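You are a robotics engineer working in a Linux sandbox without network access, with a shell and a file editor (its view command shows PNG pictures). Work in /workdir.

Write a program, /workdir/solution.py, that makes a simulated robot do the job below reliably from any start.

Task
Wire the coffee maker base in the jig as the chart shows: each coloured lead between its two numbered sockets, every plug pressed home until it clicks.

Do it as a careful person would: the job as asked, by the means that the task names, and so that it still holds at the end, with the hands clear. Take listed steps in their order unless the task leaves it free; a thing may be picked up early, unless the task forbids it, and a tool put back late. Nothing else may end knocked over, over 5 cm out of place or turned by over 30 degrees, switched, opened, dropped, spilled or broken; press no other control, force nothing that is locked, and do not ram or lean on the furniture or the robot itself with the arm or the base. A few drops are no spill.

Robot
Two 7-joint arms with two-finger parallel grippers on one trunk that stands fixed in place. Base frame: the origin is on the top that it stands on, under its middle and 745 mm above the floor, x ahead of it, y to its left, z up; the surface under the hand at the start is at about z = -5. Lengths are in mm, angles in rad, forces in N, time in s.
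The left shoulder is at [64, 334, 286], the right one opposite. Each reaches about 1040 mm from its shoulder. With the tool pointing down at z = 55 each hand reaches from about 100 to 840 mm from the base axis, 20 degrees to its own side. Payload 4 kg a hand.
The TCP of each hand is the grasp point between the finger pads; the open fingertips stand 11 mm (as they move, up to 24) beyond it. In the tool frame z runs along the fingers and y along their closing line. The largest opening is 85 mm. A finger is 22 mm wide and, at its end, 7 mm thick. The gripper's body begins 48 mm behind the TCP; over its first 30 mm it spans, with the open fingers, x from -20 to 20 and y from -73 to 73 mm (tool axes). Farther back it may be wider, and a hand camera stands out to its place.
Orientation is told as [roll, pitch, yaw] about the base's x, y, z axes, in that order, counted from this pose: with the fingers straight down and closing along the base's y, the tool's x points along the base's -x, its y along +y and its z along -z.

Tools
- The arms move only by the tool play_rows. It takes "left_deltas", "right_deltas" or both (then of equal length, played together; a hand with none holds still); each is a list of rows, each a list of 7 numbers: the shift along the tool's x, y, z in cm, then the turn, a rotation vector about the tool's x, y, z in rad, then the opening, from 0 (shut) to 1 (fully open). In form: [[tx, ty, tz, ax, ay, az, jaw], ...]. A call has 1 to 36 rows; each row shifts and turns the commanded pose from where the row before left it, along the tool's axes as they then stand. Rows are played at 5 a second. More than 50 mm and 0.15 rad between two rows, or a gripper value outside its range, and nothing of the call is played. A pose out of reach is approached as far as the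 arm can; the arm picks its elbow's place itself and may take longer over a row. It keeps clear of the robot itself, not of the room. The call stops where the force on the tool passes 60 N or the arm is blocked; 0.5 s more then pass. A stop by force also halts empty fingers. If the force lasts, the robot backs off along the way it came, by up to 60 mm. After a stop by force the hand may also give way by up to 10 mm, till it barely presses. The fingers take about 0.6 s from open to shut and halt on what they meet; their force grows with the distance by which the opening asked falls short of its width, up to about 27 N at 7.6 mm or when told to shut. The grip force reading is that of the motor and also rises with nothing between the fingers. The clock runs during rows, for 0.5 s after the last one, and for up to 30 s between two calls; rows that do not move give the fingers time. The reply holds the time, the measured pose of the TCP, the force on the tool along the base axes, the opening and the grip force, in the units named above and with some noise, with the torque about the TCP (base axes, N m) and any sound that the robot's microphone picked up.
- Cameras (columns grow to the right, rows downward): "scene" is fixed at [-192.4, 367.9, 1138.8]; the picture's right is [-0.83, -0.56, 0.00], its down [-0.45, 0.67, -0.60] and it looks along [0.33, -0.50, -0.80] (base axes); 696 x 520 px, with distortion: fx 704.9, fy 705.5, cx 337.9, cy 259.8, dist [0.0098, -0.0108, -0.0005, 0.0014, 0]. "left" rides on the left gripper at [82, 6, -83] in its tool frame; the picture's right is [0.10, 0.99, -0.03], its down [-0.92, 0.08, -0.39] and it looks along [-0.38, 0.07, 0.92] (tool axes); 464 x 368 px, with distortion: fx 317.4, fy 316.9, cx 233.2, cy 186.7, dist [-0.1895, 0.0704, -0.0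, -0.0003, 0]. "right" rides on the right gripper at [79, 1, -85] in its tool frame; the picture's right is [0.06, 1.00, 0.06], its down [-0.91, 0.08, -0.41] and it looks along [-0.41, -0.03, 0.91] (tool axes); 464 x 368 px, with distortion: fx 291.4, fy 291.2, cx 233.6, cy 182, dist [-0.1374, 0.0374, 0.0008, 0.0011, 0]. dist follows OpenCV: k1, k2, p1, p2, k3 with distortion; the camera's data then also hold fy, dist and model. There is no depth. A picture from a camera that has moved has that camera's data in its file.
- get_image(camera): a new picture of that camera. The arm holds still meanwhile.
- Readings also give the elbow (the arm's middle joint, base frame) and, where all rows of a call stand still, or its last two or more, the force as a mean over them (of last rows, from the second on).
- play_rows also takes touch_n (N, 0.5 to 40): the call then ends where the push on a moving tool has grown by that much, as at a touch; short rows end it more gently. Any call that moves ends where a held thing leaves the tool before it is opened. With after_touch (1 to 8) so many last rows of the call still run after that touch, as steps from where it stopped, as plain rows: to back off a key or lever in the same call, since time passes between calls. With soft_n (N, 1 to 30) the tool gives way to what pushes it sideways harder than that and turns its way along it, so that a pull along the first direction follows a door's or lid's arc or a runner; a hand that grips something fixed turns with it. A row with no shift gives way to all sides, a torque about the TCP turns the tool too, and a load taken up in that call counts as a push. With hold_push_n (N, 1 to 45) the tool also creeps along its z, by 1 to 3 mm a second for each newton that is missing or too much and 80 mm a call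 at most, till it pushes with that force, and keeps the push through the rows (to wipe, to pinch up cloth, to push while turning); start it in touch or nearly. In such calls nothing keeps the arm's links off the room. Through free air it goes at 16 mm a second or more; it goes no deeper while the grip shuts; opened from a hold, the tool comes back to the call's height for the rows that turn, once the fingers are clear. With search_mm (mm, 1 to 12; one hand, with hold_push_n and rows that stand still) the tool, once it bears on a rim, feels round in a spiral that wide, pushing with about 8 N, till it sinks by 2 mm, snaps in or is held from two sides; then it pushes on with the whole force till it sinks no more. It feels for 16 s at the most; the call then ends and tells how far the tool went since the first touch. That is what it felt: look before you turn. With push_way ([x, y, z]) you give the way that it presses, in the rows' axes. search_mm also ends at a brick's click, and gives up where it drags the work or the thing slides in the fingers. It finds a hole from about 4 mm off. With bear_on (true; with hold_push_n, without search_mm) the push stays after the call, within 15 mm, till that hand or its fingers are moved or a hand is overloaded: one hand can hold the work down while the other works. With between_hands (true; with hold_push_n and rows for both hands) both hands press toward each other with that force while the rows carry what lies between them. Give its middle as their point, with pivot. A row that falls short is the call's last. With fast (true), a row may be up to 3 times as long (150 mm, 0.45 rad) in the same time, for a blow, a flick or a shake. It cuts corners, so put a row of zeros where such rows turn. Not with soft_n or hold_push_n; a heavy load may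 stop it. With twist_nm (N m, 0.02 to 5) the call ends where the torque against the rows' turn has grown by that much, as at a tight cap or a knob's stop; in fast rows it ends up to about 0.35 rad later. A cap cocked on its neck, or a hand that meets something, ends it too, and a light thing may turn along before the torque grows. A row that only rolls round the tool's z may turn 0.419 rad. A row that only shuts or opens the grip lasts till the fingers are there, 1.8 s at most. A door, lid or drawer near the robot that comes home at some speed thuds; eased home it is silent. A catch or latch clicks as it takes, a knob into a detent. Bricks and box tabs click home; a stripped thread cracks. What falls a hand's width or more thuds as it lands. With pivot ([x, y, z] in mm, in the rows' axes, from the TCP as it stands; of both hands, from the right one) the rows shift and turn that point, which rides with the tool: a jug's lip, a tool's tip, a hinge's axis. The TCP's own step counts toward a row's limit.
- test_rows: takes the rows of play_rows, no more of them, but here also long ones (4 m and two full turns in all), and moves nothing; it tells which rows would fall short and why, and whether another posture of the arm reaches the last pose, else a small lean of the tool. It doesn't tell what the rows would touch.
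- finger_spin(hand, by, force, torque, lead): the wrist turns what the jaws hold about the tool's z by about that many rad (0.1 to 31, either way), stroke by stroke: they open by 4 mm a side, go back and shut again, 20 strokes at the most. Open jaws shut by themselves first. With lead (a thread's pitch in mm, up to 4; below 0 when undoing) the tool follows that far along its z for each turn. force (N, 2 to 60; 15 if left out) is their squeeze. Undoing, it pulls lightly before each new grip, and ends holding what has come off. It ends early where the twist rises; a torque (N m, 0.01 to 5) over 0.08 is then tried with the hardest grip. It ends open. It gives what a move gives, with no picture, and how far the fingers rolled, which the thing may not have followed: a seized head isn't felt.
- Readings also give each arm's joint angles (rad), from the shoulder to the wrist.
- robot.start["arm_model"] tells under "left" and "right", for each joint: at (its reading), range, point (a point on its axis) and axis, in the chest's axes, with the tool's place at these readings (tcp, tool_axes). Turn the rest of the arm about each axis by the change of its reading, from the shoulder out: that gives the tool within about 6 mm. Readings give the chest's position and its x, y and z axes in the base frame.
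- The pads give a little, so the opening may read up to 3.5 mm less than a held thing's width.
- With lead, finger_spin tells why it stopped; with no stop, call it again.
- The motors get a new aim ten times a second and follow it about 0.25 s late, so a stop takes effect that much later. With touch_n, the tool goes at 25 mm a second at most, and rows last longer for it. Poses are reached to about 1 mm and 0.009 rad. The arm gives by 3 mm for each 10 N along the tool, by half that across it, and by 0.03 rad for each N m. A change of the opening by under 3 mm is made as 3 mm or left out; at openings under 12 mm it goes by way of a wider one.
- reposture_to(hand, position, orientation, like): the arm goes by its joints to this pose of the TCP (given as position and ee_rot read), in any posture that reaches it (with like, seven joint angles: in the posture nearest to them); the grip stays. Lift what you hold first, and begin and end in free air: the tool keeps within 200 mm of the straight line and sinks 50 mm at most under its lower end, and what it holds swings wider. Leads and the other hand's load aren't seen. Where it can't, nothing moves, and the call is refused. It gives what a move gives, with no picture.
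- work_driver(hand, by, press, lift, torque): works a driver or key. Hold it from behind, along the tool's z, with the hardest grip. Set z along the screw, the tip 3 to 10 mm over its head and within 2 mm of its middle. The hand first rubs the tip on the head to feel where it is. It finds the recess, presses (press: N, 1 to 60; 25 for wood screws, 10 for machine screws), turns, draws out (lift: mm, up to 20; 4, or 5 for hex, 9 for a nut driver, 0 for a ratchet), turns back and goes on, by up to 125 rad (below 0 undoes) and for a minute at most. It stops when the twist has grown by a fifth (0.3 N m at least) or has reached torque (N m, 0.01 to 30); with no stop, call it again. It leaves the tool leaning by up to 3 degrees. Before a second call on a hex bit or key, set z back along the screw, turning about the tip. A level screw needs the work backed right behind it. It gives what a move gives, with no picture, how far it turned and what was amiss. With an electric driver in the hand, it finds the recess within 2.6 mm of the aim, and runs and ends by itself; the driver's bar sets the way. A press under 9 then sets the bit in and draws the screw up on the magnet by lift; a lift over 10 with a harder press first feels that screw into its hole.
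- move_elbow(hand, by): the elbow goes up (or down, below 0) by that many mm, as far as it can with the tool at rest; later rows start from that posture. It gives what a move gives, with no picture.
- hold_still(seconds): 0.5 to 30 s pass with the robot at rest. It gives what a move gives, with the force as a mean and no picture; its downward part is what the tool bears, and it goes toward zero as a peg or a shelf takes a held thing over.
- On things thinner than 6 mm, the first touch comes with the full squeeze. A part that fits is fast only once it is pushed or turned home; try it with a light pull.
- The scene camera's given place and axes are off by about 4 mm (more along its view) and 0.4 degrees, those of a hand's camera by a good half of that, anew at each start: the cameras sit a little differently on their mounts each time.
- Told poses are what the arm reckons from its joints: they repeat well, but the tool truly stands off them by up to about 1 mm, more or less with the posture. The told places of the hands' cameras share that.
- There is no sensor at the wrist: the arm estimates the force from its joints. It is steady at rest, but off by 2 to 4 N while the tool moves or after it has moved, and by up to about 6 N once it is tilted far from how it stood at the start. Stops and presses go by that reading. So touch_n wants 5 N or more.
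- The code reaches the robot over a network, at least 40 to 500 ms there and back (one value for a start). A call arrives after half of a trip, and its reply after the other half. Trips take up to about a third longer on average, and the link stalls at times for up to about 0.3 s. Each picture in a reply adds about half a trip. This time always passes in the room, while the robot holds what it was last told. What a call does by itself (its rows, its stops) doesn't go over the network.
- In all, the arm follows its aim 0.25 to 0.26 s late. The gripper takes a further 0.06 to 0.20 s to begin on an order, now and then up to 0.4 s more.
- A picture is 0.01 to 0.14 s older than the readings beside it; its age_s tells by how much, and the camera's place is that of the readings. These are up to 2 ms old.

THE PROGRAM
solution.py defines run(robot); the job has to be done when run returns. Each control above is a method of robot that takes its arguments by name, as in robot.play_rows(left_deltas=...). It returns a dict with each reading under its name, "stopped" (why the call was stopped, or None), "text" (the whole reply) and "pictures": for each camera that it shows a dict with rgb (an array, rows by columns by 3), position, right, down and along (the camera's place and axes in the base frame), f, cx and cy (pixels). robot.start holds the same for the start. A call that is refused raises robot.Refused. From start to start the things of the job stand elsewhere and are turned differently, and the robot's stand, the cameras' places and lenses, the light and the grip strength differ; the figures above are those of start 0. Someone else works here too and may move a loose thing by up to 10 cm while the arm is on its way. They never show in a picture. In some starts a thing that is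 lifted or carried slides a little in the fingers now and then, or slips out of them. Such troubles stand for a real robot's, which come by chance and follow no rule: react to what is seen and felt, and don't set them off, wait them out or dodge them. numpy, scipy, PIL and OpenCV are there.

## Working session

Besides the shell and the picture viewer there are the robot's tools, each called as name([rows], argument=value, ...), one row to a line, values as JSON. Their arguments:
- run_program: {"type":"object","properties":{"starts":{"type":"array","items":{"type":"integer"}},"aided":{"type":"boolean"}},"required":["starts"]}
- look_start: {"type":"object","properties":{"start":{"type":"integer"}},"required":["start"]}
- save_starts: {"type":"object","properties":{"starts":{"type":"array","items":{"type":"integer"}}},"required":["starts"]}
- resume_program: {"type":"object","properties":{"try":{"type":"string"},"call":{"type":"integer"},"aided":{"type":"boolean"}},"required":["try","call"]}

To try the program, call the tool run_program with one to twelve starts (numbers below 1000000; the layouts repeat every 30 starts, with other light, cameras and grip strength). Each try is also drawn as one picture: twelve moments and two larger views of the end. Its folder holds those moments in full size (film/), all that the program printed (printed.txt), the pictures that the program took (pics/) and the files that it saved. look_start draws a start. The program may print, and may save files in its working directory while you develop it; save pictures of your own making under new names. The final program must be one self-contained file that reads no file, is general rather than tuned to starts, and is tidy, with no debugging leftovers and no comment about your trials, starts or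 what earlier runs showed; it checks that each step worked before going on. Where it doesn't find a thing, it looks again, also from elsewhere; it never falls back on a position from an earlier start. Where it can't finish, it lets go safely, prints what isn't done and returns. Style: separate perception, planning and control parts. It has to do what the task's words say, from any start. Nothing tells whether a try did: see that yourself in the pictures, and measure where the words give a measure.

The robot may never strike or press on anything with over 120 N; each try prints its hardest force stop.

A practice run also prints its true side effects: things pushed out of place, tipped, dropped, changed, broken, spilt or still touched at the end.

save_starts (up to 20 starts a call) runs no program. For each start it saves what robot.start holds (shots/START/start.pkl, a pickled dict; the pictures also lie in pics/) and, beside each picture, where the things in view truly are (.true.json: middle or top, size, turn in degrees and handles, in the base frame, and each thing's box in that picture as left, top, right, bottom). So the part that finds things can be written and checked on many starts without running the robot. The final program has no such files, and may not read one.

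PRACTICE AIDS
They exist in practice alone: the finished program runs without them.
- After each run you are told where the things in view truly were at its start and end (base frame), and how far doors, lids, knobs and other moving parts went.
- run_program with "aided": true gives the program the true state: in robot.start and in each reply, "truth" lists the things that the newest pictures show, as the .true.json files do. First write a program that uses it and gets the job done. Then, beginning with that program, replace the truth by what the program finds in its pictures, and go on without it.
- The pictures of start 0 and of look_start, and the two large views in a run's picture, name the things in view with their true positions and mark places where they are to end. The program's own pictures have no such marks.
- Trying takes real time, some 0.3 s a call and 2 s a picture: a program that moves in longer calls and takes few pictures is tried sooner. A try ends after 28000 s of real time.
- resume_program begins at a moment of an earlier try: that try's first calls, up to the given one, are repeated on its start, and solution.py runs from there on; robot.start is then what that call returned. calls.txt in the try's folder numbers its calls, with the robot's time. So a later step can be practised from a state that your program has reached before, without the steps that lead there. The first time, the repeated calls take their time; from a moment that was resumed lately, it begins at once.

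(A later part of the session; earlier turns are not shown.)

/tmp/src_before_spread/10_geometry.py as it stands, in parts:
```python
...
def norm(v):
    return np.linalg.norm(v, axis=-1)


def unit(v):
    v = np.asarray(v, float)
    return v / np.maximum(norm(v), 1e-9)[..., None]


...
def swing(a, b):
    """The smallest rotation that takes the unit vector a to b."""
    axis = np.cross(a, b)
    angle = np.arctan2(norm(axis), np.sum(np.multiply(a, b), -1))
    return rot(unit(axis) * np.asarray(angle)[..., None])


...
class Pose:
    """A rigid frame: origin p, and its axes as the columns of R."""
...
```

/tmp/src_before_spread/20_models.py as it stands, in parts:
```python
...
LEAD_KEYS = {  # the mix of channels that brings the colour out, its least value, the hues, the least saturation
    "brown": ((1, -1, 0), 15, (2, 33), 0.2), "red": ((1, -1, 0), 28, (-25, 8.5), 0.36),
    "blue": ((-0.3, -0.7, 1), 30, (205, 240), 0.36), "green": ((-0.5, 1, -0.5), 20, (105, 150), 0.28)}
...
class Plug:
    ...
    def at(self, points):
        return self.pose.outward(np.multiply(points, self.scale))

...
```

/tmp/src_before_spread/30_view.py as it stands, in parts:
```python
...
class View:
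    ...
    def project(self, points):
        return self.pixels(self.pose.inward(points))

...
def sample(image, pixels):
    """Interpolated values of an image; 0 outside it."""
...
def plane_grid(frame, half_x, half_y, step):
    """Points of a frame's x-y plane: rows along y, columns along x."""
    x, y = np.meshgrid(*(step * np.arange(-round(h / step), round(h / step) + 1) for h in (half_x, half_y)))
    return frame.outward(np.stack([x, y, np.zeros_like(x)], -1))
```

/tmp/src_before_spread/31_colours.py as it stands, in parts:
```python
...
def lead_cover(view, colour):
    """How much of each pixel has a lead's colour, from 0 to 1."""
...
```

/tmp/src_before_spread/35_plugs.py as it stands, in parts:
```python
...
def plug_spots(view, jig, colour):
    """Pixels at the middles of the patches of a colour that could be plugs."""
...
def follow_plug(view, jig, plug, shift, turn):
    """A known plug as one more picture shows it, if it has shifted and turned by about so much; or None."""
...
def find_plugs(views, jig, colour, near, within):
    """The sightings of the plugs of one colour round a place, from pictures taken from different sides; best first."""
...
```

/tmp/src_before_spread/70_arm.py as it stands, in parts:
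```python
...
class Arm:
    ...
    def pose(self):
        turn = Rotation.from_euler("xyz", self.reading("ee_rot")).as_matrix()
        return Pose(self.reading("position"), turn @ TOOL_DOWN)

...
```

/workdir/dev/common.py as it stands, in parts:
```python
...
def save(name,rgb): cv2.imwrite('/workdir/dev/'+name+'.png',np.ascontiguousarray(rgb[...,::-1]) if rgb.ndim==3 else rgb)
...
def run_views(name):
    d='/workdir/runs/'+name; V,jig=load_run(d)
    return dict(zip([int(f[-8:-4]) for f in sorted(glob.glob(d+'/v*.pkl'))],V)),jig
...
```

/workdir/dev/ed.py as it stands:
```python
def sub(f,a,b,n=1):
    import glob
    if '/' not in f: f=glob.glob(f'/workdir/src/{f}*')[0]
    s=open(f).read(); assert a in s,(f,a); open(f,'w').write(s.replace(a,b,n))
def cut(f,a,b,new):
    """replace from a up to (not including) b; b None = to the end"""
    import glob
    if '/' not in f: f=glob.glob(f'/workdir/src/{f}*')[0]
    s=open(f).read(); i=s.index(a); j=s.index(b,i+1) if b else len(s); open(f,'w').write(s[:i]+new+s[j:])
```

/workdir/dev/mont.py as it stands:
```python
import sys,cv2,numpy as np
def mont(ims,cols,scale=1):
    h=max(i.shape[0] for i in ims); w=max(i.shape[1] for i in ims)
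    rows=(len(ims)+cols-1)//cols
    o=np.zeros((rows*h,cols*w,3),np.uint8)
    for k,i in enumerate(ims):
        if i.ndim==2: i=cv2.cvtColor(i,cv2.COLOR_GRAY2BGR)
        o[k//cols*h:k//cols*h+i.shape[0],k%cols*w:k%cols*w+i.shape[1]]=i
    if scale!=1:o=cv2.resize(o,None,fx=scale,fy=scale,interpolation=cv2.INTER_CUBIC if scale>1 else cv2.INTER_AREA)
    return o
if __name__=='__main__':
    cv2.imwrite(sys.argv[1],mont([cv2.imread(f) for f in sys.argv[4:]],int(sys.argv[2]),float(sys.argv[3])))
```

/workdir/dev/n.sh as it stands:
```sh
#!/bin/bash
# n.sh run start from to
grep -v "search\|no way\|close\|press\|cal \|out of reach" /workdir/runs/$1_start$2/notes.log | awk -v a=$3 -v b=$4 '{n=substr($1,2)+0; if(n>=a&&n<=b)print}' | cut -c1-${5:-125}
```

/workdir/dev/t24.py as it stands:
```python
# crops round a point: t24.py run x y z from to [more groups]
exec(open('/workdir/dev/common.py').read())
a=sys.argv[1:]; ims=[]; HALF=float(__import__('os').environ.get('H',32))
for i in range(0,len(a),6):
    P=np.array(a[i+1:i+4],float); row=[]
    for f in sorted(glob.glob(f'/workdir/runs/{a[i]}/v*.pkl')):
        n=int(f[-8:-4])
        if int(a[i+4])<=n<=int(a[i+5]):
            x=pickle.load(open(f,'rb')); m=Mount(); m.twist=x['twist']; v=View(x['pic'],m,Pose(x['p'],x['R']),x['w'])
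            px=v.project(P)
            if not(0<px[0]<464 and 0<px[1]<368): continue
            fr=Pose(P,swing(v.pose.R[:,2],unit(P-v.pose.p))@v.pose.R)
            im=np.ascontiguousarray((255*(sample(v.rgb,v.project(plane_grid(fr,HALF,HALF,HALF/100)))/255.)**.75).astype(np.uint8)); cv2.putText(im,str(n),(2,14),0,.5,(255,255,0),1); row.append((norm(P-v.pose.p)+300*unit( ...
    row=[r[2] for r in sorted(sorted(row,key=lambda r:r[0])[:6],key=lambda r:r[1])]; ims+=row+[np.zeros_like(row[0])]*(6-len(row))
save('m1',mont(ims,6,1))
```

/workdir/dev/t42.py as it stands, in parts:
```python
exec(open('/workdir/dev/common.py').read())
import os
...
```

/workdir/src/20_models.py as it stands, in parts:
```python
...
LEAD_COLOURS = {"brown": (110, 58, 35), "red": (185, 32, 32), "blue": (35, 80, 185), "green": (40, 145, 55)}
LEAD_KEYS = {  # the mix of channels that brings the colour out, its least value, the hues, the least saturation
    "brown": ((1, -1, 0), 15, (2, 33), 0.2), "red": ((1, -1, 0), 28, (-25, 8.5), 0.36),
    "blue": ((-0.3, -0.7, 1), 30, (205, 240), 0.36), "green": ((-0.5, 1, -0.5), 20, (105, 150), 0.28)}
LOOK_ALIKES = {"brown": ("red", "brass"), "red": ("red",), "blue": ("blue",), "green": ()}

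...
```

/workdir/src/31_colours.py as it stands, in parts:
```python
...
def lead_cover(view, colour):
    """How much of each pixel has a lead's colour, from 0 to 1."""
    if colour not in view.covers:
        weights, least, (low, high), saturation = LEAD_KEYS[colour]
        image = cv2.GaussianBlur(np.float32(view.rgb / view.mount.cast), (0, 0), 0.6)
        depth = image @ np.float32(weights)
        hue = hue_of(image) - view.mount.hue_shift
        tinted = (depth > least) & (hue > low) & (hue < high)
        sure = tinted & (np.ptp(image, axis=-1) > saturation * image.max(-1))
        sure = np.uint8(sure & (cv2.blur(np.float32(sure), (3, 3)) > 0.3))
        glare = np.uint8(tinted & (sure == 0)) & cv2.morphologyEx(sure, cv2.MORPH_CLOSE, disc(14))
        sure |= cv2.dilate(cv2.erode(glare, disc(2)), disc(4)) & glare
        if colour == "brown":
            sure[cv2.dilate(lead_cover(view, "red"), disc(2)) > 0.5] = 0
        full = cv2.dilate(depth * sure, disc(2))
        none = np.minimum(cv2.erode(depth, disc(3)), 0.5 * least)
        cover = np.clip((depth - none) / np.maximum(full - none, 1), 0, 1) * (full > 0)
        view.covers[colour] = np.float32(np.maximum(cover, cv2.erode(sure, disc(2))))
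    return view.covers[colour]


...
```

run_program(starts=[120,125,126,128,137,144], aided=true)

```text
start 120: the program ran to its end; ended at 506 s after 285 calls; force stops 0; side effects: none; picture: runs/022_start120/film.png
truly, at the start (base frame, mm): brown lead middle [199.0, 23.0, 6.0]; brown plug middle [183.0, -43.0, 17.0], turned -149.0 degrees; brown plug middle [252.0, -59.0, 10.0], turned -55.0 degrees; blue lead middle [328.0, 53.0, 4.0]; blue plug middle [302.0, -28.0, 17.0], turned 178.0 degrees; blue plug middle [348.0, -30.0, 17.0], turned 178.0 degrees; red lead middle [206.0, -464.0, 4.0]; red plug middle [186.0, -382.0, 17.0], turned -2.0 degrees; red plug middle [233.0, -384.0, 17.0], turned -2.0 degrees; green lead middle [309.0, -468.0, 4.0]; green plug middle [288.0, -386.0, 17.0], turned -2.0 degrees; green plug middle [335.0, -388.0, 17.0], turned -2.0 degrees; wiring chart middle [532.0, -148.0, 133.0], turned -93.0 degrees; crate middle [277.0, -756.0, 32.0], turned -17.0 degrees; crate middle [665.0, 258.0, 55.0], turned -90.0 degrees; crate middle [606.0, -712.0, 32.0], turned -91.0 degrees
truly, at the end (base frame, mm): brown lead middle [169.0, -92.0, 17.0]; brown plug middle [210.0, -186.0, 48.0], turned -120.0 degrees; brown plug middle [252.0, -59.0, 10.0], turned -6.0 degrees; blue lead middle [328.0, 53.0, 4.0]; blue plug middle [302.0, -28.0, 17.0], turned 178.0 degrees; blue plug middle [348.0, -30.0, 17.0], turned 178.0 degrees; red lead middle [206.0, -464.0, 4.0]; red plug middle [186.0, -382.0, 17.0], turned -2.0 degrees; red plug middle [233.0, -384.0, 17.0], turned -2.0 degrees; green lead middle [309.0, -468.0, 4.0]; green plug middle [288.0, -386.0, 17.0], turned -2.0 degrees; green plug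 middle [335.0, -388.0, 17.0], turned -2.0 degrees; crate middle [277.0, -756.0, 32.0], turned -17.0 degrees
Leads not wired: brown (not both plugs were found of: brown).

start 125: the program ran to its end; ended at 491 s after 228 calls; force stops 0; side effects: none; picture: runs/022_start125/film.png
truly, at the start (base frame, mm): brown lead middle [218.0, 92.0, 7.0]; brown plug middle [197.0, 11.0, 18.0], turned -179.0 degrees; brown plug middle [240.0, 12.0, 18.0], turned -179.0 degrees; blue lead middle [313.0, 93.0, 7.0]; blue plug middle [293.0, 12.0, 18.0], turned -179.0 degrees; blue plug middle [336.0, 13.0, 18.0], turned -179.0 degrees; red lead middle [223.0, -427.0, 7.0]; red plug middle [200.0, -346.0, 18.0], turned 1.0 degrees; red plug middle [244.0, -346.0, 18.0], turned 1.0 degrees; green lead middle [347.0, -400.0, 11.0]; green plug middle [296.0, -346.0, 18.0], turned 1.0 degrees; green plug middle [350.0, -305.0, 7.0], turned 116.0 degrees; wiring chart middle [506.0, -108.0, 137.0], turned -93.0 degrees; crate middle [322.0, -699.0, 31.0], turned 23.0 degrees; crate middle [643.0, -627.0, 31.0], turned -88.0 degrees
truly, at the end (base frame, mm): brown lead middle [218.0, 92.0, 7.0]; brown plug middle [197.0, 11.0, 18.0], turned -179.0 degrees; brown plug middle [240.0, 12.0, 18.0], turned -179.0 degrees; blue lead middle [313.0, 93.0, 7.0]; blue plug middle [293.0, 12.0, 18.0], turned -179.0 degrees; blue plug middle [336.0, 13.0, 18.0], turned -179.0 degrees; red lead middle [223.0, -427.0, 7.0]; red plug middle [200.0, -346.0, 18.0], turned 1.0 degrees; red plug middle [244.0, -346.0, 18.0], turned 1.0 degrees; green lead middle [307.0, -257.0, 43.0]; green plug middle [281.0, -174.0, 47.0], turned 44.0 degrees; green plug middle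 [324.0, -215.0, 24.0], turned 106.0 degrees; crate middle [322.0, -699.0, 31.0], turned 23.0 degrees; crate middle [338.0, 374.0, 31.0], turned 2.0 degrees; crate middle [642.0, 311.0, 56.0], turned -91.0 degrees
Leads not wired: green (the left hand can't get to the other one).

start 126: the program ran to its end; ended at 436 s after 234 calls; force stops 0; side effects: none; picture: runs/022_start126/film.png
truly, at the start (base frame, mm): brown lead middle [193.0, 45.0, 4.0]; brown plug middle [178.0, -38.0, 16.0], turned -175.0 degrees; brown plug middle [223.0, -34.0, 16.0], turned -175.0 degrees; blue lead middle [293.0, 54.0, 4.0]; blue plug middle [278.0, -29.0, 16.0], turned -175.0 degrees; blue plug middle [324.0, -25.0, 16.0], turned -175.0 degrees; red lead middle [252.0, -452.0, 9.0]; red plug middle [208.0, -395.0, 16.0], turned 5.0 degrees; red plug middle [272.0, -361.0, 6.0], turned 39.0 degrees; green lead middle [339.0, -465.0, 4.0]; green plug middle [309.0, -386.0, 16.0], turned 5.0 degrees; green plug middle [354.0, -382.0, 16.0], turned 5.0 degrees; wiring chart middle [613.0, -183.0, 119.0], turned -83.0 degrees; crate middle [342.0, -781.0, 32.0], turned -1.0 degrees; crate middle [668.0, -629.0, 87.0], turned -93.0 degrees; crate middle [600.0, 277.0, 59.0], turned -83.0 degrees
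truly, at the end (base frame, mm): brown lead middle [193.0, 45.0, 4.0]; brown plug middle [178.0, -38.0, 16.0], turned -175.0 degrees; brown plug middle [223.0, -34.0, 16.0], turned -175.0 degrees; blue lead middle [293.0, 54.0, 4.0]; blue plug middle [278.0, -29.0, 16.0], turned -175.0 degrees; blue plug middle [324.0, -25.0, 16.0], turned -175.0 degrees; red lead middle [192.0, -337.0, 29.0]; red plug middle [214.0, -244.0, 46.0], turned -15.0 degrees; red plug middle [241.0, -299.0, 46.0], turned -31.0 degrees; green lead middle [339.0, -465.0, 4.0]; green plug middle [309.0, -386.0, 16.0], turned 5.0 degrees; green plug middle [354.0, -382.0, 16.0], turned 5.0 degrees; crate middle [600.0, 277.0, 59.0], turned -83.0 degrees; crate middle [342.0, -781.0, 32.0], turned -1.0 degrees
All leads are wired.

start 128: the program ran to its end; ended at 334 s after 173 calls; force stops 0; side effects: none; picture: runs/022_start128/film.png
truly, at the start (base frame, mm): 
truly, at the end (base frame, mm): brown lead middle [221.0, -4.0, 3.0]; brown plug middle [197.0, -84.0, 15.0], turned 178.0 degrees; brown plug middle [241.0, -85.0, 15.0], turned 178.0 degrees; blue lead middle [316.0, -6.0, 3.0]; blue plug middle [293.0, -87.0, 15.0], turned 178.0 degrees; blue plug middle [336.0, -88.0, 15.0], turned 178.0 degrees; red lead middle [249.0, -357.0, 57.0]; red plug middle [214.0, -289.0, 44.0], turned 76.0 degrees; red plug middle [232.0, -347.0, 44.0], turned 30.0 degrees; green lead middle [303.0, -526.0, 3.0]; green plug middle [283.0, -444.0, 15.0], turned -2.0 degrees; green plug middle [327.0, -446.0, 15.0], turned -2.0 degrees; crate middle [365.0, 308.0, 30.0], turned 1.0 degrees; crate middle [278.0, -762.0, 30.0], turned -4.0 degrees; crate middle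 [647.0, 216.0, 53.0], turned -100.0 degrees
All leads are wired.

start 137: the program ran to its end; ended at 412 s after 213 calls; force stops 0; side effects: none; picture: runs/022_start137/film.png
truly, at the start (base frame, mm): brown lead middle [234.0, 113.0, 4.0]; brown plug middle [222.0, 30.0, 15.0], turned -173.0 degrees; brown plug middle [266.0, 35.0, 15.0], turned -173.0 degrees; blue lead middle [344.0, 94.0, 24.0]; blue plug middle [319.0, 42.0, 15.0], turned -173.0 degrees; blue plug middle [368.0, 10.0, 4.0], turned -42.0 degrees; red lead middle [295.0, -403.0, 4.0]; red plug middle [264.0, -325.0, 15.0], turned 7.0 degrees; red plug middle [308.0, -320.0, 15.0], turned 7.0 degrees; green lead middle [393.0, -392.0, 4.0]; green plug middle [361.0, -314.0, 15.0], turned 7.0 degrees; green plug middle [405.0, -309.0, 15.0], turned 7.0 degrees; wiring chart middle [661.0, -142.0, 137.0], turned -71.0 degrees; crate middle [439.0, -626.0, 28.0], turned 5.0 degrees; crate middle [756.0, -561.0, 28.0], turned -81.0 degrees
truly, at the end (base frame, mm): brown lead middle [234.0, 113.0, 4.0]; brown plug middle [222.0, 30.0, 15.0], turned -173.0 degrees; brown plug middle [266.0, 35.0, 15.0], turned -173.0 degrees; blue lead middle [362.0, -81.0, 38.0]; blue plug middle [305.0, -57.0, 45.0], turned 165.0 degrees; blue plug middle [358.0, -213.0, 46.0], turned 165.0 degrees; red lead middle [295.0, -403.0, 4.0]; red plug middle [264.0, -325.0, 15.0], turned 7.0 degrees; red plug middle [308.0, -320.0, 15.0], turned 7.0 degrees; green lead middle [393.0, -392.0, 4.0]; green plug middle [361.0, -314.0, 15.0], turned 7.0 degrees; green plug middle [405.0, -309.0, 15.0], turned 7.0 degrees; crate middle [305.0, 415.0, 28.0], turned 3.0 degrees; crate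 middle [652.0, 369.0, 53.0], turned -84.0 degrees; crate middle [439.0, -626.0, 28.0], turned 5.0 degrees
All leads are wired.

start 144: the program ran to its end; ended at 324 s after 164 calls; force stops 0; side effects: none; picture: runs/022_start144/film.png
truly, at the start (base frame, mm): brown lead middle [266.0, 45.0, 8.0]; brown plug middle [238.0, -34.0, 19.0], turned 175.0 degrees; brown plug middle [280.0, -37.0, 19.0], turned 175.0 degrees; blue lead middle [370.0, 17.0, 10.0]; blue plug middle [331.0, -42.0, 19.0], turned 175.0 degrees; blue plug middle [390.0, -77.0, 10.0], turned -87.0 degrees; red lead middle [222.0, -472.0, 8.0]; red plug middle [207.0, -390.0, 19.0], turned -5.0 degrees; red plug middle [250.0, -394.0, 19.0], turned -5.0 degrees; green lead middle [315.0, -480.0, 8.0]; green plug middle [300.0, -398.0, 19.0], turned -5.0 degrees; green plug middle [343.0, -402.0, 19.0], turned -5.0 degrees; wiring chart middle [560.0, -219.0, 123.0], turned -100.0 degrees; crate middle [276.0, -731.0, 32.0], turned -27.0 degrees
truly, at the end (base frame, mm): brown lead middle [266.0, 45.0, 8.0]; brown plug middle [238.0, -34.0, 19.0], turned 175.0 degrees; brown plug middle [280.0, -37.0, 19.0], turned 175.0 degrees; blue lead middle [350.0, -170.0, 39.0]; blue plug middle [298.0, -139.0, 48.0], turned 165.0 degrees; blue plug middle [318.0, -295.0, 48.0], turned 151.0 degrees; red lead middle [222.0, -472.0, 8.0]; red plug middle [207.0, -390.0, 19.0], turned -5.0 degrees; red plug middle [250.0, -394.0, 19.0], turned -5.0 degrees; green lead middle [315.0, -480.0, 8.0]; green plug middle [300.0, -398.0, 19.0], turned -5.0 degrees; green plug middle [343.0, -402.0, 19.0], turned -5.0 degrees; crate middle [276.0, -731.0, 32.0], turned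 -27.0 degrees; crate middle [706.0, 228.0, 62.0], turned -96.0 degrees
All leads are wired.
```

```bash
cd /workdir && cat > dev/m.sh <<'E'
#!/bin/bash
# m.sh run starts...: the moves and setbacks
r=$1; shift
for s in "$@"; do echo "== $s"; grep "MOVE\|SETBACK\|spread\|NOT HOME\|Error\|${EXTRA:-zzzz}" /workdir/runs/${r}_start$s/notes.log | awk -v m=${MIN:-0} '$2!="MOVE" || $4>m' | sed 's/MOVE //; s/SETBACK /  ! /; s/at\[[^]]*\] then 0.0//' | cut -c1-${W:-105}; done
E
chmod +x dev/m.sh; EXTRA=hung dev/m.sh 022 120 125 126 128 137 144
```

```text
== 120
#74 brown 2.6 l x-88>3 h150 x t3/0 turn28
#114 brown 11.2 r x-14>0 h179 x t19/66 turn40  l x-14>0 h165 x t94/10 turn-14
#118   ! a brown plug seems to have been moved
#131 brown 12.4 r x-14>0 h160 x t19/53 turn20  l x-14>1 h120 x t94/0 turn-40
#140   ! the fingers missed a brown plug
#163   ! a brown plug is no longer where it was
#272   ! not both plugs were found of: brown
== 125
#64 green 11.8 r x26>8 h-45 x t20/20 turn45 spot[75.0 -250.0]
#72 spread True [75.0 -250.0 6.8]
#75 hung [-0.1 48.4 -284.7] tilt 84 own 0.17 [65.7 -129.7 58.3]
#77 hung [-17.2 29.3 -284.5] tilt 81 own 0.17 [64.7 -215.7 57.3]
#80 hung [115.9 201.1 -81.4] tilt 90 own 0.28 [66.6 -229.8 9.3]
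#108 green 9.5 r x71>0 h-62 x t10/41 turn80  l x71>7 h-15 x t91/0 turn47
#124   ! the left hand can't get to the other one
#146 green 8.3 r x47>0 h-57 x t10/60 turn-60  l x47>7 h0 x t91/0 turn57
#150   ! a green plug seems to have been moved
#163 green 8.7 r x68>0 h-51 x t27/40 turn-40  l x68>7 h0 x t57/0 turn51
#178   ! the left hand can't get to the other one
#200 green 9.4 r x51>0 h-45 x t20/65 turn-60  l x51>7 h0 x t93/0 turn45
#215   ! the left hand can't get to the other one
== 126
#75 red 14.2 l x-73>4 h-105 x t30/30 turn-20 spot[50.0 -250.0]
#83 spread True [50.0 -250.0 7.1]
#86 hung [-5.3 46.0 -282.6] tilt 104 own 0.35 [0.8 -133.8 63.0]
#88 hung [-0.4 38.7 -281.3] tilt 105 own 2.81 [58.8 -231.0 61.0]
#91 hung [-179.3 174.7 -79.6] tilt 86 own 0.18 [57.2 -249.9 12.0]
#121 red 9.9 l x62>0 h-167 x t52/35 turn20  r x62>5 h-120 x t96/10 turn47
#130   ! the fingers missed a red plug
#141   ! a red plug is no longer where it was
#160 red 9.0 r x115>0 h-135 y t51/30 turn-14
#188 red 3.6 l x-26>5 h-120 x t20/20 turn6
== 128
#67 red 13.3 r x-26>5 h-60 x t20/20 turn32 spot[150.0 -250.0]
#75 spread True [150.0 -250.0 6.8]
#78 hung [8.1 46.8 -275.2] tilt 44 own 0.16 [-95.9 -140.4 66.5]
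#80 hung [19.3 24.2 -275.8] tilt 49 own 0.16 [113.7 -230.7 64.5]
#83 hung [-48.1 194.7 -83.9] tilt 90 own 0.16 [113.4 -221.7 6.5]
#104   ! a red plug is no longer where it was
#123 red 15.1 r x112>0 h-147 x t9/59 turn-20  l x112>4 h-15 x t90/0 turnNone
== 137
#70 blue 9.4 l x26>2 h75 x t0/0 turn-22 spot[125.0 250.0]
#78 spread True [125.0 250.0 6.9]
#81 hung [1.1 49.5 -288.4] tilt 79 own 0.40 [75.1 131.8 55.6]
#83 hung [5.0 25.0 -289.6] tilt 78 own 0.40 [117.1 215.5 53.6]
#86 hung [48.1 169.1 -82.8] tilt 90 own 0.40 [107.4 218.6 8.6]
#122 blue 8.9 l x110>0 h172 x t6/44 turn0.0  r x110>6 h75 x t89/0 turn-97
== 144
#69 blue 9.3 l x25>2 h75 x t0/0 turn-9 spot[125.0 250.0]
#77 spread True [125.0 250.0 6.6]
#80 hung [2.4 47.4 -283.4] tilt 88 own 0.11 [92.7 134.2 59.0]
#82 hung [3.1 23.2 -284.8] tilt 91 own 0.11 [122.0 214.9 56.0]
#85 hung [89.5 159.1 -83.5] tilt 90 own 0.11 [115.7 217.4 7.0]
#113 blue 9.2 r x115>0 h-168 x t2/57 turn-40  l x115>6 h60 x t88/0 turn-132
```

```bash
cd /workdir && grep "would fall short" runs/022_start125/calls.log | sed 's/ [0-9]*s t=[0-9.]*//' | cut -c1-200 | tail -n 8; awk '{n=substr($1,2)+0; if(n>=117&&n<=122||n>=173&&n<=176)print}' runs/022_start125/calls.log | cut -c1-170| sed 's/ [0-9]*s t=[0-9.]*//'; dev/n.sh 022 120 100 165 | grep -v MOVE; grep "search brown" runs/022_start120/notes.log | tail -n 8;  OMP_NUM_THREADS=1 H=36 python3 dev/t24.py 022_start120 252 -59 10 100 118 022_start120 252 -59 10 119 136 022_start120 252 -59 10 141 175
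```

```text
#121 test_rows left 27  ["left hand would fall short: row 24 (row 24: the arm would meet the robot's body; short by 11.0 mm and 0.07 rad; another posture of the arm reaches the last pose)"]
#175 test_rows left 26  ["left hand would fall short: row 23 (row 23: the arm would meet the robot's body; short by 23.0 mm and 0.157 rad; another posture of the arm reaches the last pose)"]
#212 test_rows left 26  ["left hand would fall short: row 23 (row 23: the arm would meet the robot's body; short by 24.0 mm and 0.14 rad; another posture of the arm reaches the last pose)"]
#117 play_rows right 19 {'touch_n': 13.0} p[340.6, -394.9, 120.2] F[0.5, -0.7, -0.3] w6.4 q[-0.36, 0.38, -0.16, 2.12, 0.06, 0.81, -0.21] 
#118 play_rows right 36 {'touch_n': 13.0} p[327.6, -280.5, 123.6] F[-0.4, -2.7, -2.1] w6.4 q[-0.87, 0.84, -0.88, 1.97, 0.07, 1.05, 1.56] 
#119 play_rows right 2 {'touch_n': 13.0} p[327.8, -279.2, 123.4] F[-2.9, -2.6, -1.5] w6.4 q[-0.88, 0.84, -0.89, 1.98, 0.07, 1.04, 1.58] 
#120 play_rows right 4  p[327.9, -279.8, 109.9] F[-2.2, -1.9, 1.0] w6.4 q[-0.87, 0.87, -0.87, 1.98, 0.09, 1.02, 1.58] 
#121 test_rows left 27  ["left hand would fall short: row 24 (row 24: the arm would meet the robot's body; short by 11.0 mm and 0.07 rad; another posture of 
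#122 play_rows right 22 {'touch_n': 10.0} p[327.4, -279.4, 74.7] F[-0.7, -0.2, -2.0] w6.4 q[-0.83, 0.94, -0.82, 2.0, 0.13, 0.93, 1.58] ["stopped in row 12 (r
#173 play_rows right 10 {'touch_n': 13.0} p[330.0, -230.0, 122.4] F[-0.5, -1.6, -2.5] w5.9 q[-0.82, 1.02, -1.18, 1.95, 0.33, 1.08, 1.54] 
#174 play_rows right 4  p[329.7, -230.4, 109.5] F[-0.8, -0.4, -0.6] w5.9 q[-0.81, 1.04, -1.15, 1.96, 0.35, 1.05, 1.54] 
#175 test_rows left 26  ["left hand would fall short: row 23 (row 23: the arm would meet the robot's body; short by 23.0 mm and 0.157 rad; another posture of
#176 play_rows right 22 {'touch_n': 10.0} p[330.1, -228.7, 59.2] F[-2.6, 0.6, -1.4] w5.9 q[-0.77, 1.13, -1.06, 1.97, 0.43, 0.96, 1.55] ["stopped in row 15 (r
#111 measure left 4 0.24 0.20 4.00 err[-0.00 0.59 0.90] yaw0 tilt93/93
#117 entry (0.60 1.00 [-2.4 -0.4 4.6] 0.06) err[-0.00 0.60 0.90] yaw0 tilt93/93
#118 SETBACK a brown plug seems to have been moved
#130 measure right 4 0.31 0.17 4.00 err[-0.13 0.23 1.17] yaw-1 tilt94/93
#138 grip 1.20 14.49 [0.4 -2.2 2.8] [59.7] err[-0.1 0.2 2.2] yaw-7 tilt94/96
#140 SETBACK the fingers missed a brown plug
#152 measure right 4 0.30 0.16 4.00 err[0.08 0.14 0.51] yaw-7 tilt94/96
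#163 SETBACK a brown plug is no longer where it was
#232 search brown [-14.2 147.2 14.5] 0.25
#238 search brown [-14.1 147.3 14.3] 0.19
#241 search brown [-14.2 147.2 14.3] 0.21
#241 search brown [-14.2 147.2 14.5] 0.28
#249 search brown [-14.2 147.4 14.2] 0.22
#252 search brown [-14.2 147.3 14.3] 0.26
#269 search brown [-14.4 147.1 14.1] 0.22
#272 search brown [-14.4 147.1 14.1] 0.22
```

View /workdir/dev/m1.png

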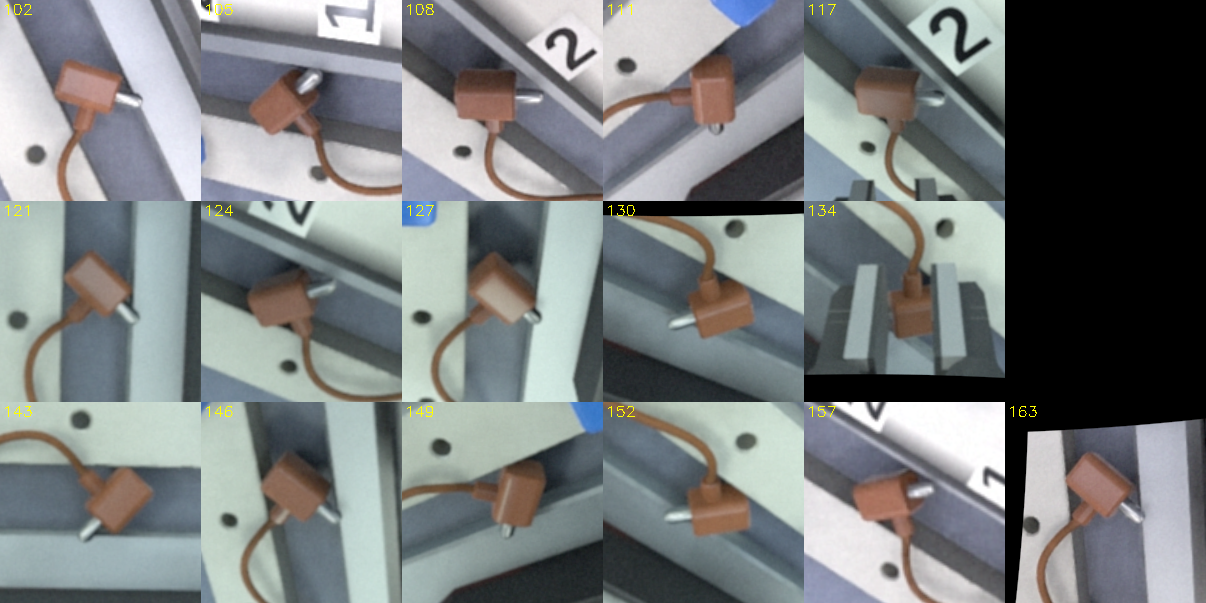

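```bash
cd /workdir && grep -h -B1 "seems to have" runs/02[0-2]_*/notes.log | grep entry | cut -c1-110; echo; grep -h entry runs/02[0-2]_*/notes.log | awk '{print substr($3,2)}' | sort -n | awk '{a[NR]=$1} END{print NR,a[int(NR*.5)],a[int(NR*.9)],a[int(NR*.97)]}'; grep -h "grip" runs/02[0-2]_*/notes.log | awk '$3<9' | cut -c1-60 | awk '{printf "%s ",$3} END{print ""}'; dev/n.sh 022 126 118 130 150
```

```text
#266 entry (0.74 1.00 [-4.8 -0.9 9.7] 0.26) err[0.12 -0.10 0.04] yaw-1 tilt94/94
#232 entry None err[0.66 -0.82 0.86] yaw-1 tilt90/90
#316 entry (0.22 1.00 [-4.0 0.6 -0.7] 0.28) err[3.6 -0.5 -0.2] yaw-114 tilt90/90
#69 entry (1.05 1.00 [-2.8 0.1 0.7] 0.10) err[-0.06 -0.18 0.53] yaw-1 tilt0/0
#110 entry (0.65 1.00 [-3.1 0.3 4.1] 0.11) err[-0.10 0.08 0.53] yaw-0 tilt0/0
#117 entry (0.60 1.00 [-2.4 -0.4 4.6] 0.06) err[-0.00 0.60 0.90] yaw0 tilt93/93
#149 entry (0.87 1.00 [0.3 -6.6 -0.5] 0.28) err[-7.3 -1.4 -1.2] yaw16 tilt91/95

221 0.12 0.21 0.36
0.00 1.10 6.80 6.10 2.00 0.00 6.10 1.20 6.00 5.90 2.30 6.10 2.30 6.10 6.10 0.00 6.50 2.00 2.00 0.90 2.00 2.40 3.20 8.00 5.30 2.40 6.50 0.00 6.50 0.00 6.50 1.60 1.30 0.00 5.60 5.60 1.20 6.40 5.90 5.90 0.00 6.50 6.40 6.00 
#118 measure right 4 0.24 0.12 3.94 err[0.03 -0.18 0.70] yaw-1 tilt87/86
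#120 unwound right [-1.3 0.2 -0.2 1.4 0.0 1.5 -0.0]
#121 MOVE red 9.9 l x62>0 h-167 x t52/35 turn20 at[43.8 -126.4 85.0] then 0.0 r x62>5 h-120 x t96/10 turn47
#128 grip 0.00 14.25 [2.3 -0.4 2.6] [10.2] err[1.0 4.8 -0.3] yaw12 tilt87/88
#130 SETBACK the fingers missed a red plug
```

```bash
cd /workdir && cat > dev/t43.py <<'E'
# masks: t43.py colour run call [run call ...]
exec(open('/workdir/dev/common.py').read())
c=sys.argv[1]; a=sys.argv[2:]; ims=[]; ms=[]; cache={}
for r,n in zip(a[::2],a[1::2]):
    if r not in cache: cache[r]=run_views(r)
    V,jig=cache[r]; v=V[int(n)]
    t=min([t for t in v.truth if t['name']==c+' plug'],key=lambda t:norm(v.tool.p-t['centre'])); P=np.array(t['centre'])
    px=v.project(plane_grid(Pose(P,swing(v.pose.R[:,2],unit(P-v.pose.p))@v.pose.R),27,27,.27))
    im=sample(v.rgb,px); ims.append(im); ms.append(np.repeat((255*sample(lead_cover(v,c),px)).astype(np.uint8)[...,None],3,-1))
    print(r,n,v.mount.cast,round(v.mount.hue_shift,1),[(im[y,100]/v.mount.cast).round().astype(int).tolist() for y in (60,75,90,105,120)])
save('m1',mont(ims+ms,len(ims),1))
E
OMP_NUM_THREADS=1 python3 dev/t43.py brown 021_start110 69 021_start110 110 022_start120 117 020_start60 266 020_start72 232
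```

```text
021_start110 69 [1.   1.03 0.97] 3.9 [[42, 28, 21], [49, 34, 25], [50, 33, 24], [70, 54, 46], [75, 62, 56]]
021_start110 110 [1.   1.03 0.97] 3.9 [[41, 28, 21], [46, 33, 23], [50, 33, 23], [68, 47, 38], [65, 45, 37]]
022_start120 117 [0.92 1.04 1.04] 1.7 [[42, 30, 25], [58, 36, 29], [99, 66, 57], [93, 60, 48], [92, 60, 46]]
020_start60 266 [0.95 1.02 1.03] 0.8 [[36, 24, 19], [50, 31, 23], [70, 49, 42], [73, 53, 46], [66, 53, 49]]
020_start72 232 [0.98 1.   1.02] 1.1 [[229, 223, 211], [224, 223, 206], [218, 215, 203], [220, 218, 204], [152, 152, 143]]
```

View /workdir/dev/m1.png

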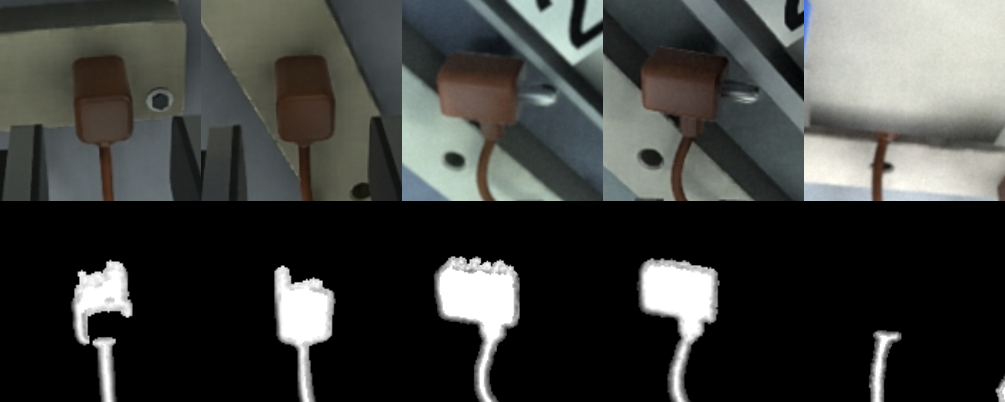

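```bash
cd /workdir && cat > dev/t44.py <<'E'
exec(open('/workdir/dev/common.py').read())
least=float(sys.argv[1]); k=LEAD_KEYS['brown']; LEAD_KEYS['brown']=(k[0],least,*k[2:])
M=[];Ent=[];spots=0;cp=[]
for d in sorted(glob.glob('/workdir/runs/02[01]_*')):
    name=d.split('/')[-1]; V,jig=run_views(name); L=open(d+'/notes.log').read().splitlines()
    for i,l in enumerate(L):
        w=l.split()
        if w[1]=='MOVE' and w[2]=='brown':
            m=[x for x in L[:i] if ' measure ' in x][-1].split(); n=int(m[0][1:]); views=[V[k] for k in sorted(V) if k<=n][-min(4,int(m[3])):]
            T=[t for t in views[-1].truth if t['name']=='brown plug' and t['centre'][2]<jig.bench+30]
            t=min(T,key=lambda t:norm(views[-1].project(np.array(t['centre']))-(232,160))); c=np.array(t['centre'])
            S=find_plugs(views,jig,'brown',c,20); spots+=sum(len(plug_spots(v,jig,'brown')) for v in views)
            if not S: M.append((1,9,0)); continue
            M.append((S[0].misfit,norm(S[0].plug.at((0,4,5))-c),S[0].sure))
            e=[k for k in sorted(V) if k>int(w[0][1:])][0]
            if norm(V[e].tool.p-c)<70 and S[0].plug.tilt<.2:
                s=follow_plug(V[e],jig,S[0].plug,2.,.1); Ent.append(s.misfit if s else 2)
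M=np.array(M,float); print(least,len(M),'misfit',np.percentile(M[:,0],(50,90,100)),'err',np.percentile(M[:,1],(50,90,100)),'sure',M[:,2].mean(),'spots',spots,'entry',np.sort(Ent)[[len(Ent)//2,-4,-3,-2,-1]])
E
export OMP_NUM_THREADS=1; python3 dev/t44.py 15 & python3 dev/t44.py 10; wait
```

```text
10.0 53 misfit [0.19 0.28 0.49] err [0.74 1.25 1.68] sure 0.9622641509433962 spots 190 entry [0.13 0.18 0.2  0.25 0.34]
15.0 53 misfit [0.21 0.31 0.37] err [0.75 1.27 1.79] sure 1.0 spots 187 entry [0.12 0.26 0.41 0.63 1.09]
```

```bash
cd /workdir && export OMP_NUM_THREADS=1; sed -i 's/            M.append((S\[0\].misfit/            if S[0].misfit>.33: print(name,n,round(S[0].misfit,2),end="; ")\n            M.append((S[0].misfit/' dev/t44.py; python3 dev/t44.py 12 & python3 dev/t44.py 11; wait
```

```text
020_start60 301 0.35; 021_start113 56 0.45; 021_start113 83 0.34; 12.0 53 misfit [0.19 0.3  0.45] err [0.75 1.25 1.72] sure 0.9622641509433962 spots 190 entry [0.13 0.22 0.25 0.32 0.34]
020_start60 301 0.34; 021_start113 56 0.48; 021_start113 83 0.36; 11.0 53 misfit [0.19 0.29 0.48] err [0.75 1.27 1.7 ] sure 0.9622641509433962 spots 190 entry [0.13 0.2  0.21 0.25 0.34]
```

```bash
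cd /workdir && sed -i 's/"brown": ((1, -1, 0), 15,/"brown": ((1, -1, 0), 12,/' src/20_models.py && OMP_NUM_THREADS=1 python3 dev/t43.py brown 021_start113 53 021_start113 56 021_start113 80 021_start113 83 021_start110 69 2>&1 | tail -n 6
```

```text
021_start113 53 [1.02 1.02 0.96] 1.2 [[86, 65, 50], [89, 60, 39], [114, 71, 49], [110, 66, 44], [117, 69, 45]]
021_start113 56 [1.02 1.02 0.96] 1.2 [[116, 106, 94], [57, 31, 16], [65, 37, 19], [74, 43, 27], [82, 48, 33]]
021_start113 80 [1.02 1.02 0.96] 1.2 [[130, 106, 87], [119, 77, 55], [116, 72, 51], [117, 70, 47], [91, 59, 41]]
021_start113 83 [1.02 1.02 0.96] 1.2 [[128, 119, 109], [70, 42, 24], [83, 51, 32], [79, 49, 30], [96, 64, 46]]
021_start110 69 [1.   1.03 0.97] 3.9 [[42, 28, 21], [49, 34, 25], [50, 33, 24], [70, 54, 46], [75, 62, 56]]
```

View /workdir/dev/m1.png

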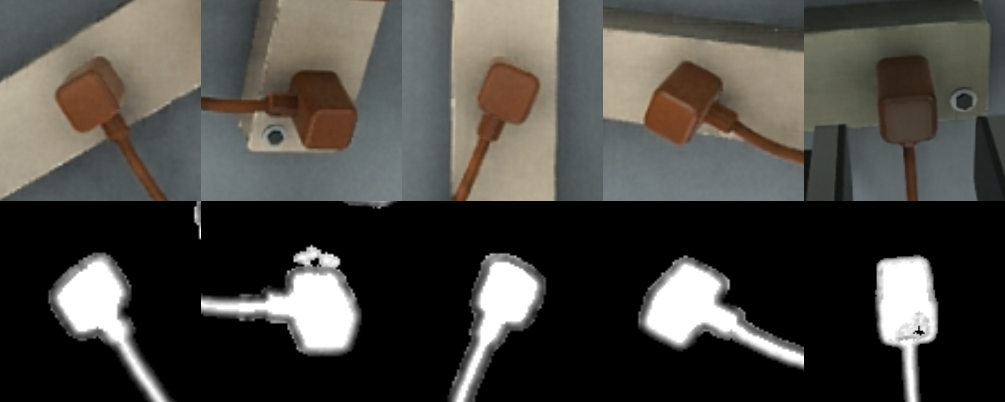

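```bash
cd /workdir && python3 - <<'E'
exec(open('dev/ed.py').read())
cut('20',"LEAD_KEYS = {","LOOK_ALIKES",'''LEAD_KEYS = {  # the mix of channels that brings the colour out, its least value, the hues, its least share
    "brown": ((1, -1, 0), 12, (2, 33), 0.14), "red": ((1, -1, 0), 28, (-25, 8.5), 0.35),
    "blue": ((-0.3, -0.7, 1), 30, (205, 240), 0.28), "green": ((-0.5, 1, -0.5), 20, (105, 150), 0.26)}
''')
sub('31',"(low, high), saturation =","(low, high), share =")
sub('31',"(np.ptp(image, axis=-1) > saturation * image.max(-1))","(depth > share * image.max(-1))")
s=open('dev/t44.py').read()
s=s.replace("least=float(sys.argv[1]); k=LEAD_KEYS['brown']; LEAD_KEYS['brown']=(k[0],least,*k[2:])","least=C=sys.argv[1]").replace("'brown plug'","C+' plug'").replace("'brown'","C")
open('dev/t44.py','w').write(s)
E
export OMP_NUM_THREADS=1; (python3 dev/t44.py brown; python3 dev/t44.py red) & (python3 dev/t44.py blue; python3 dev/t44.py green); wait
```

```text
020_start60 301 0.35; brown 53 misfit [0.19 0.29 0.35] err [0.76 1.26 1.73] sure 0.9811320754716981 spots 190 entry [0.13 0.18 0.19 0.21 0.34]
020_start77 268 0.44; 020_start77 434 0.47; 020_start77 463 0.34; 020_start77 486 0.34; 020_start77 530 0.38; 020_start77 570 0.38; 020_start77 630 0.45; blue 62 misfit [0.17 0.33 0.47] err [0.79 1.2  2.03] sure 0.8870967741935484 spots 323 entry [0.11 0.13 0.14 0.15 0.16]
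red 53 misfit [0.16 0.21 0.23] err [0.69 1.07 1.77] sure 0.9245283018867925 spots 223 entry [0.11 0.13 0.14 0.14 0.15]
green 48 misfit [0.17 0.22 0.32] err [0.74 1.11 1.75] sure 1.0 spots 313 entry [0.11 0.13 0.14 0.14 0.14]
```

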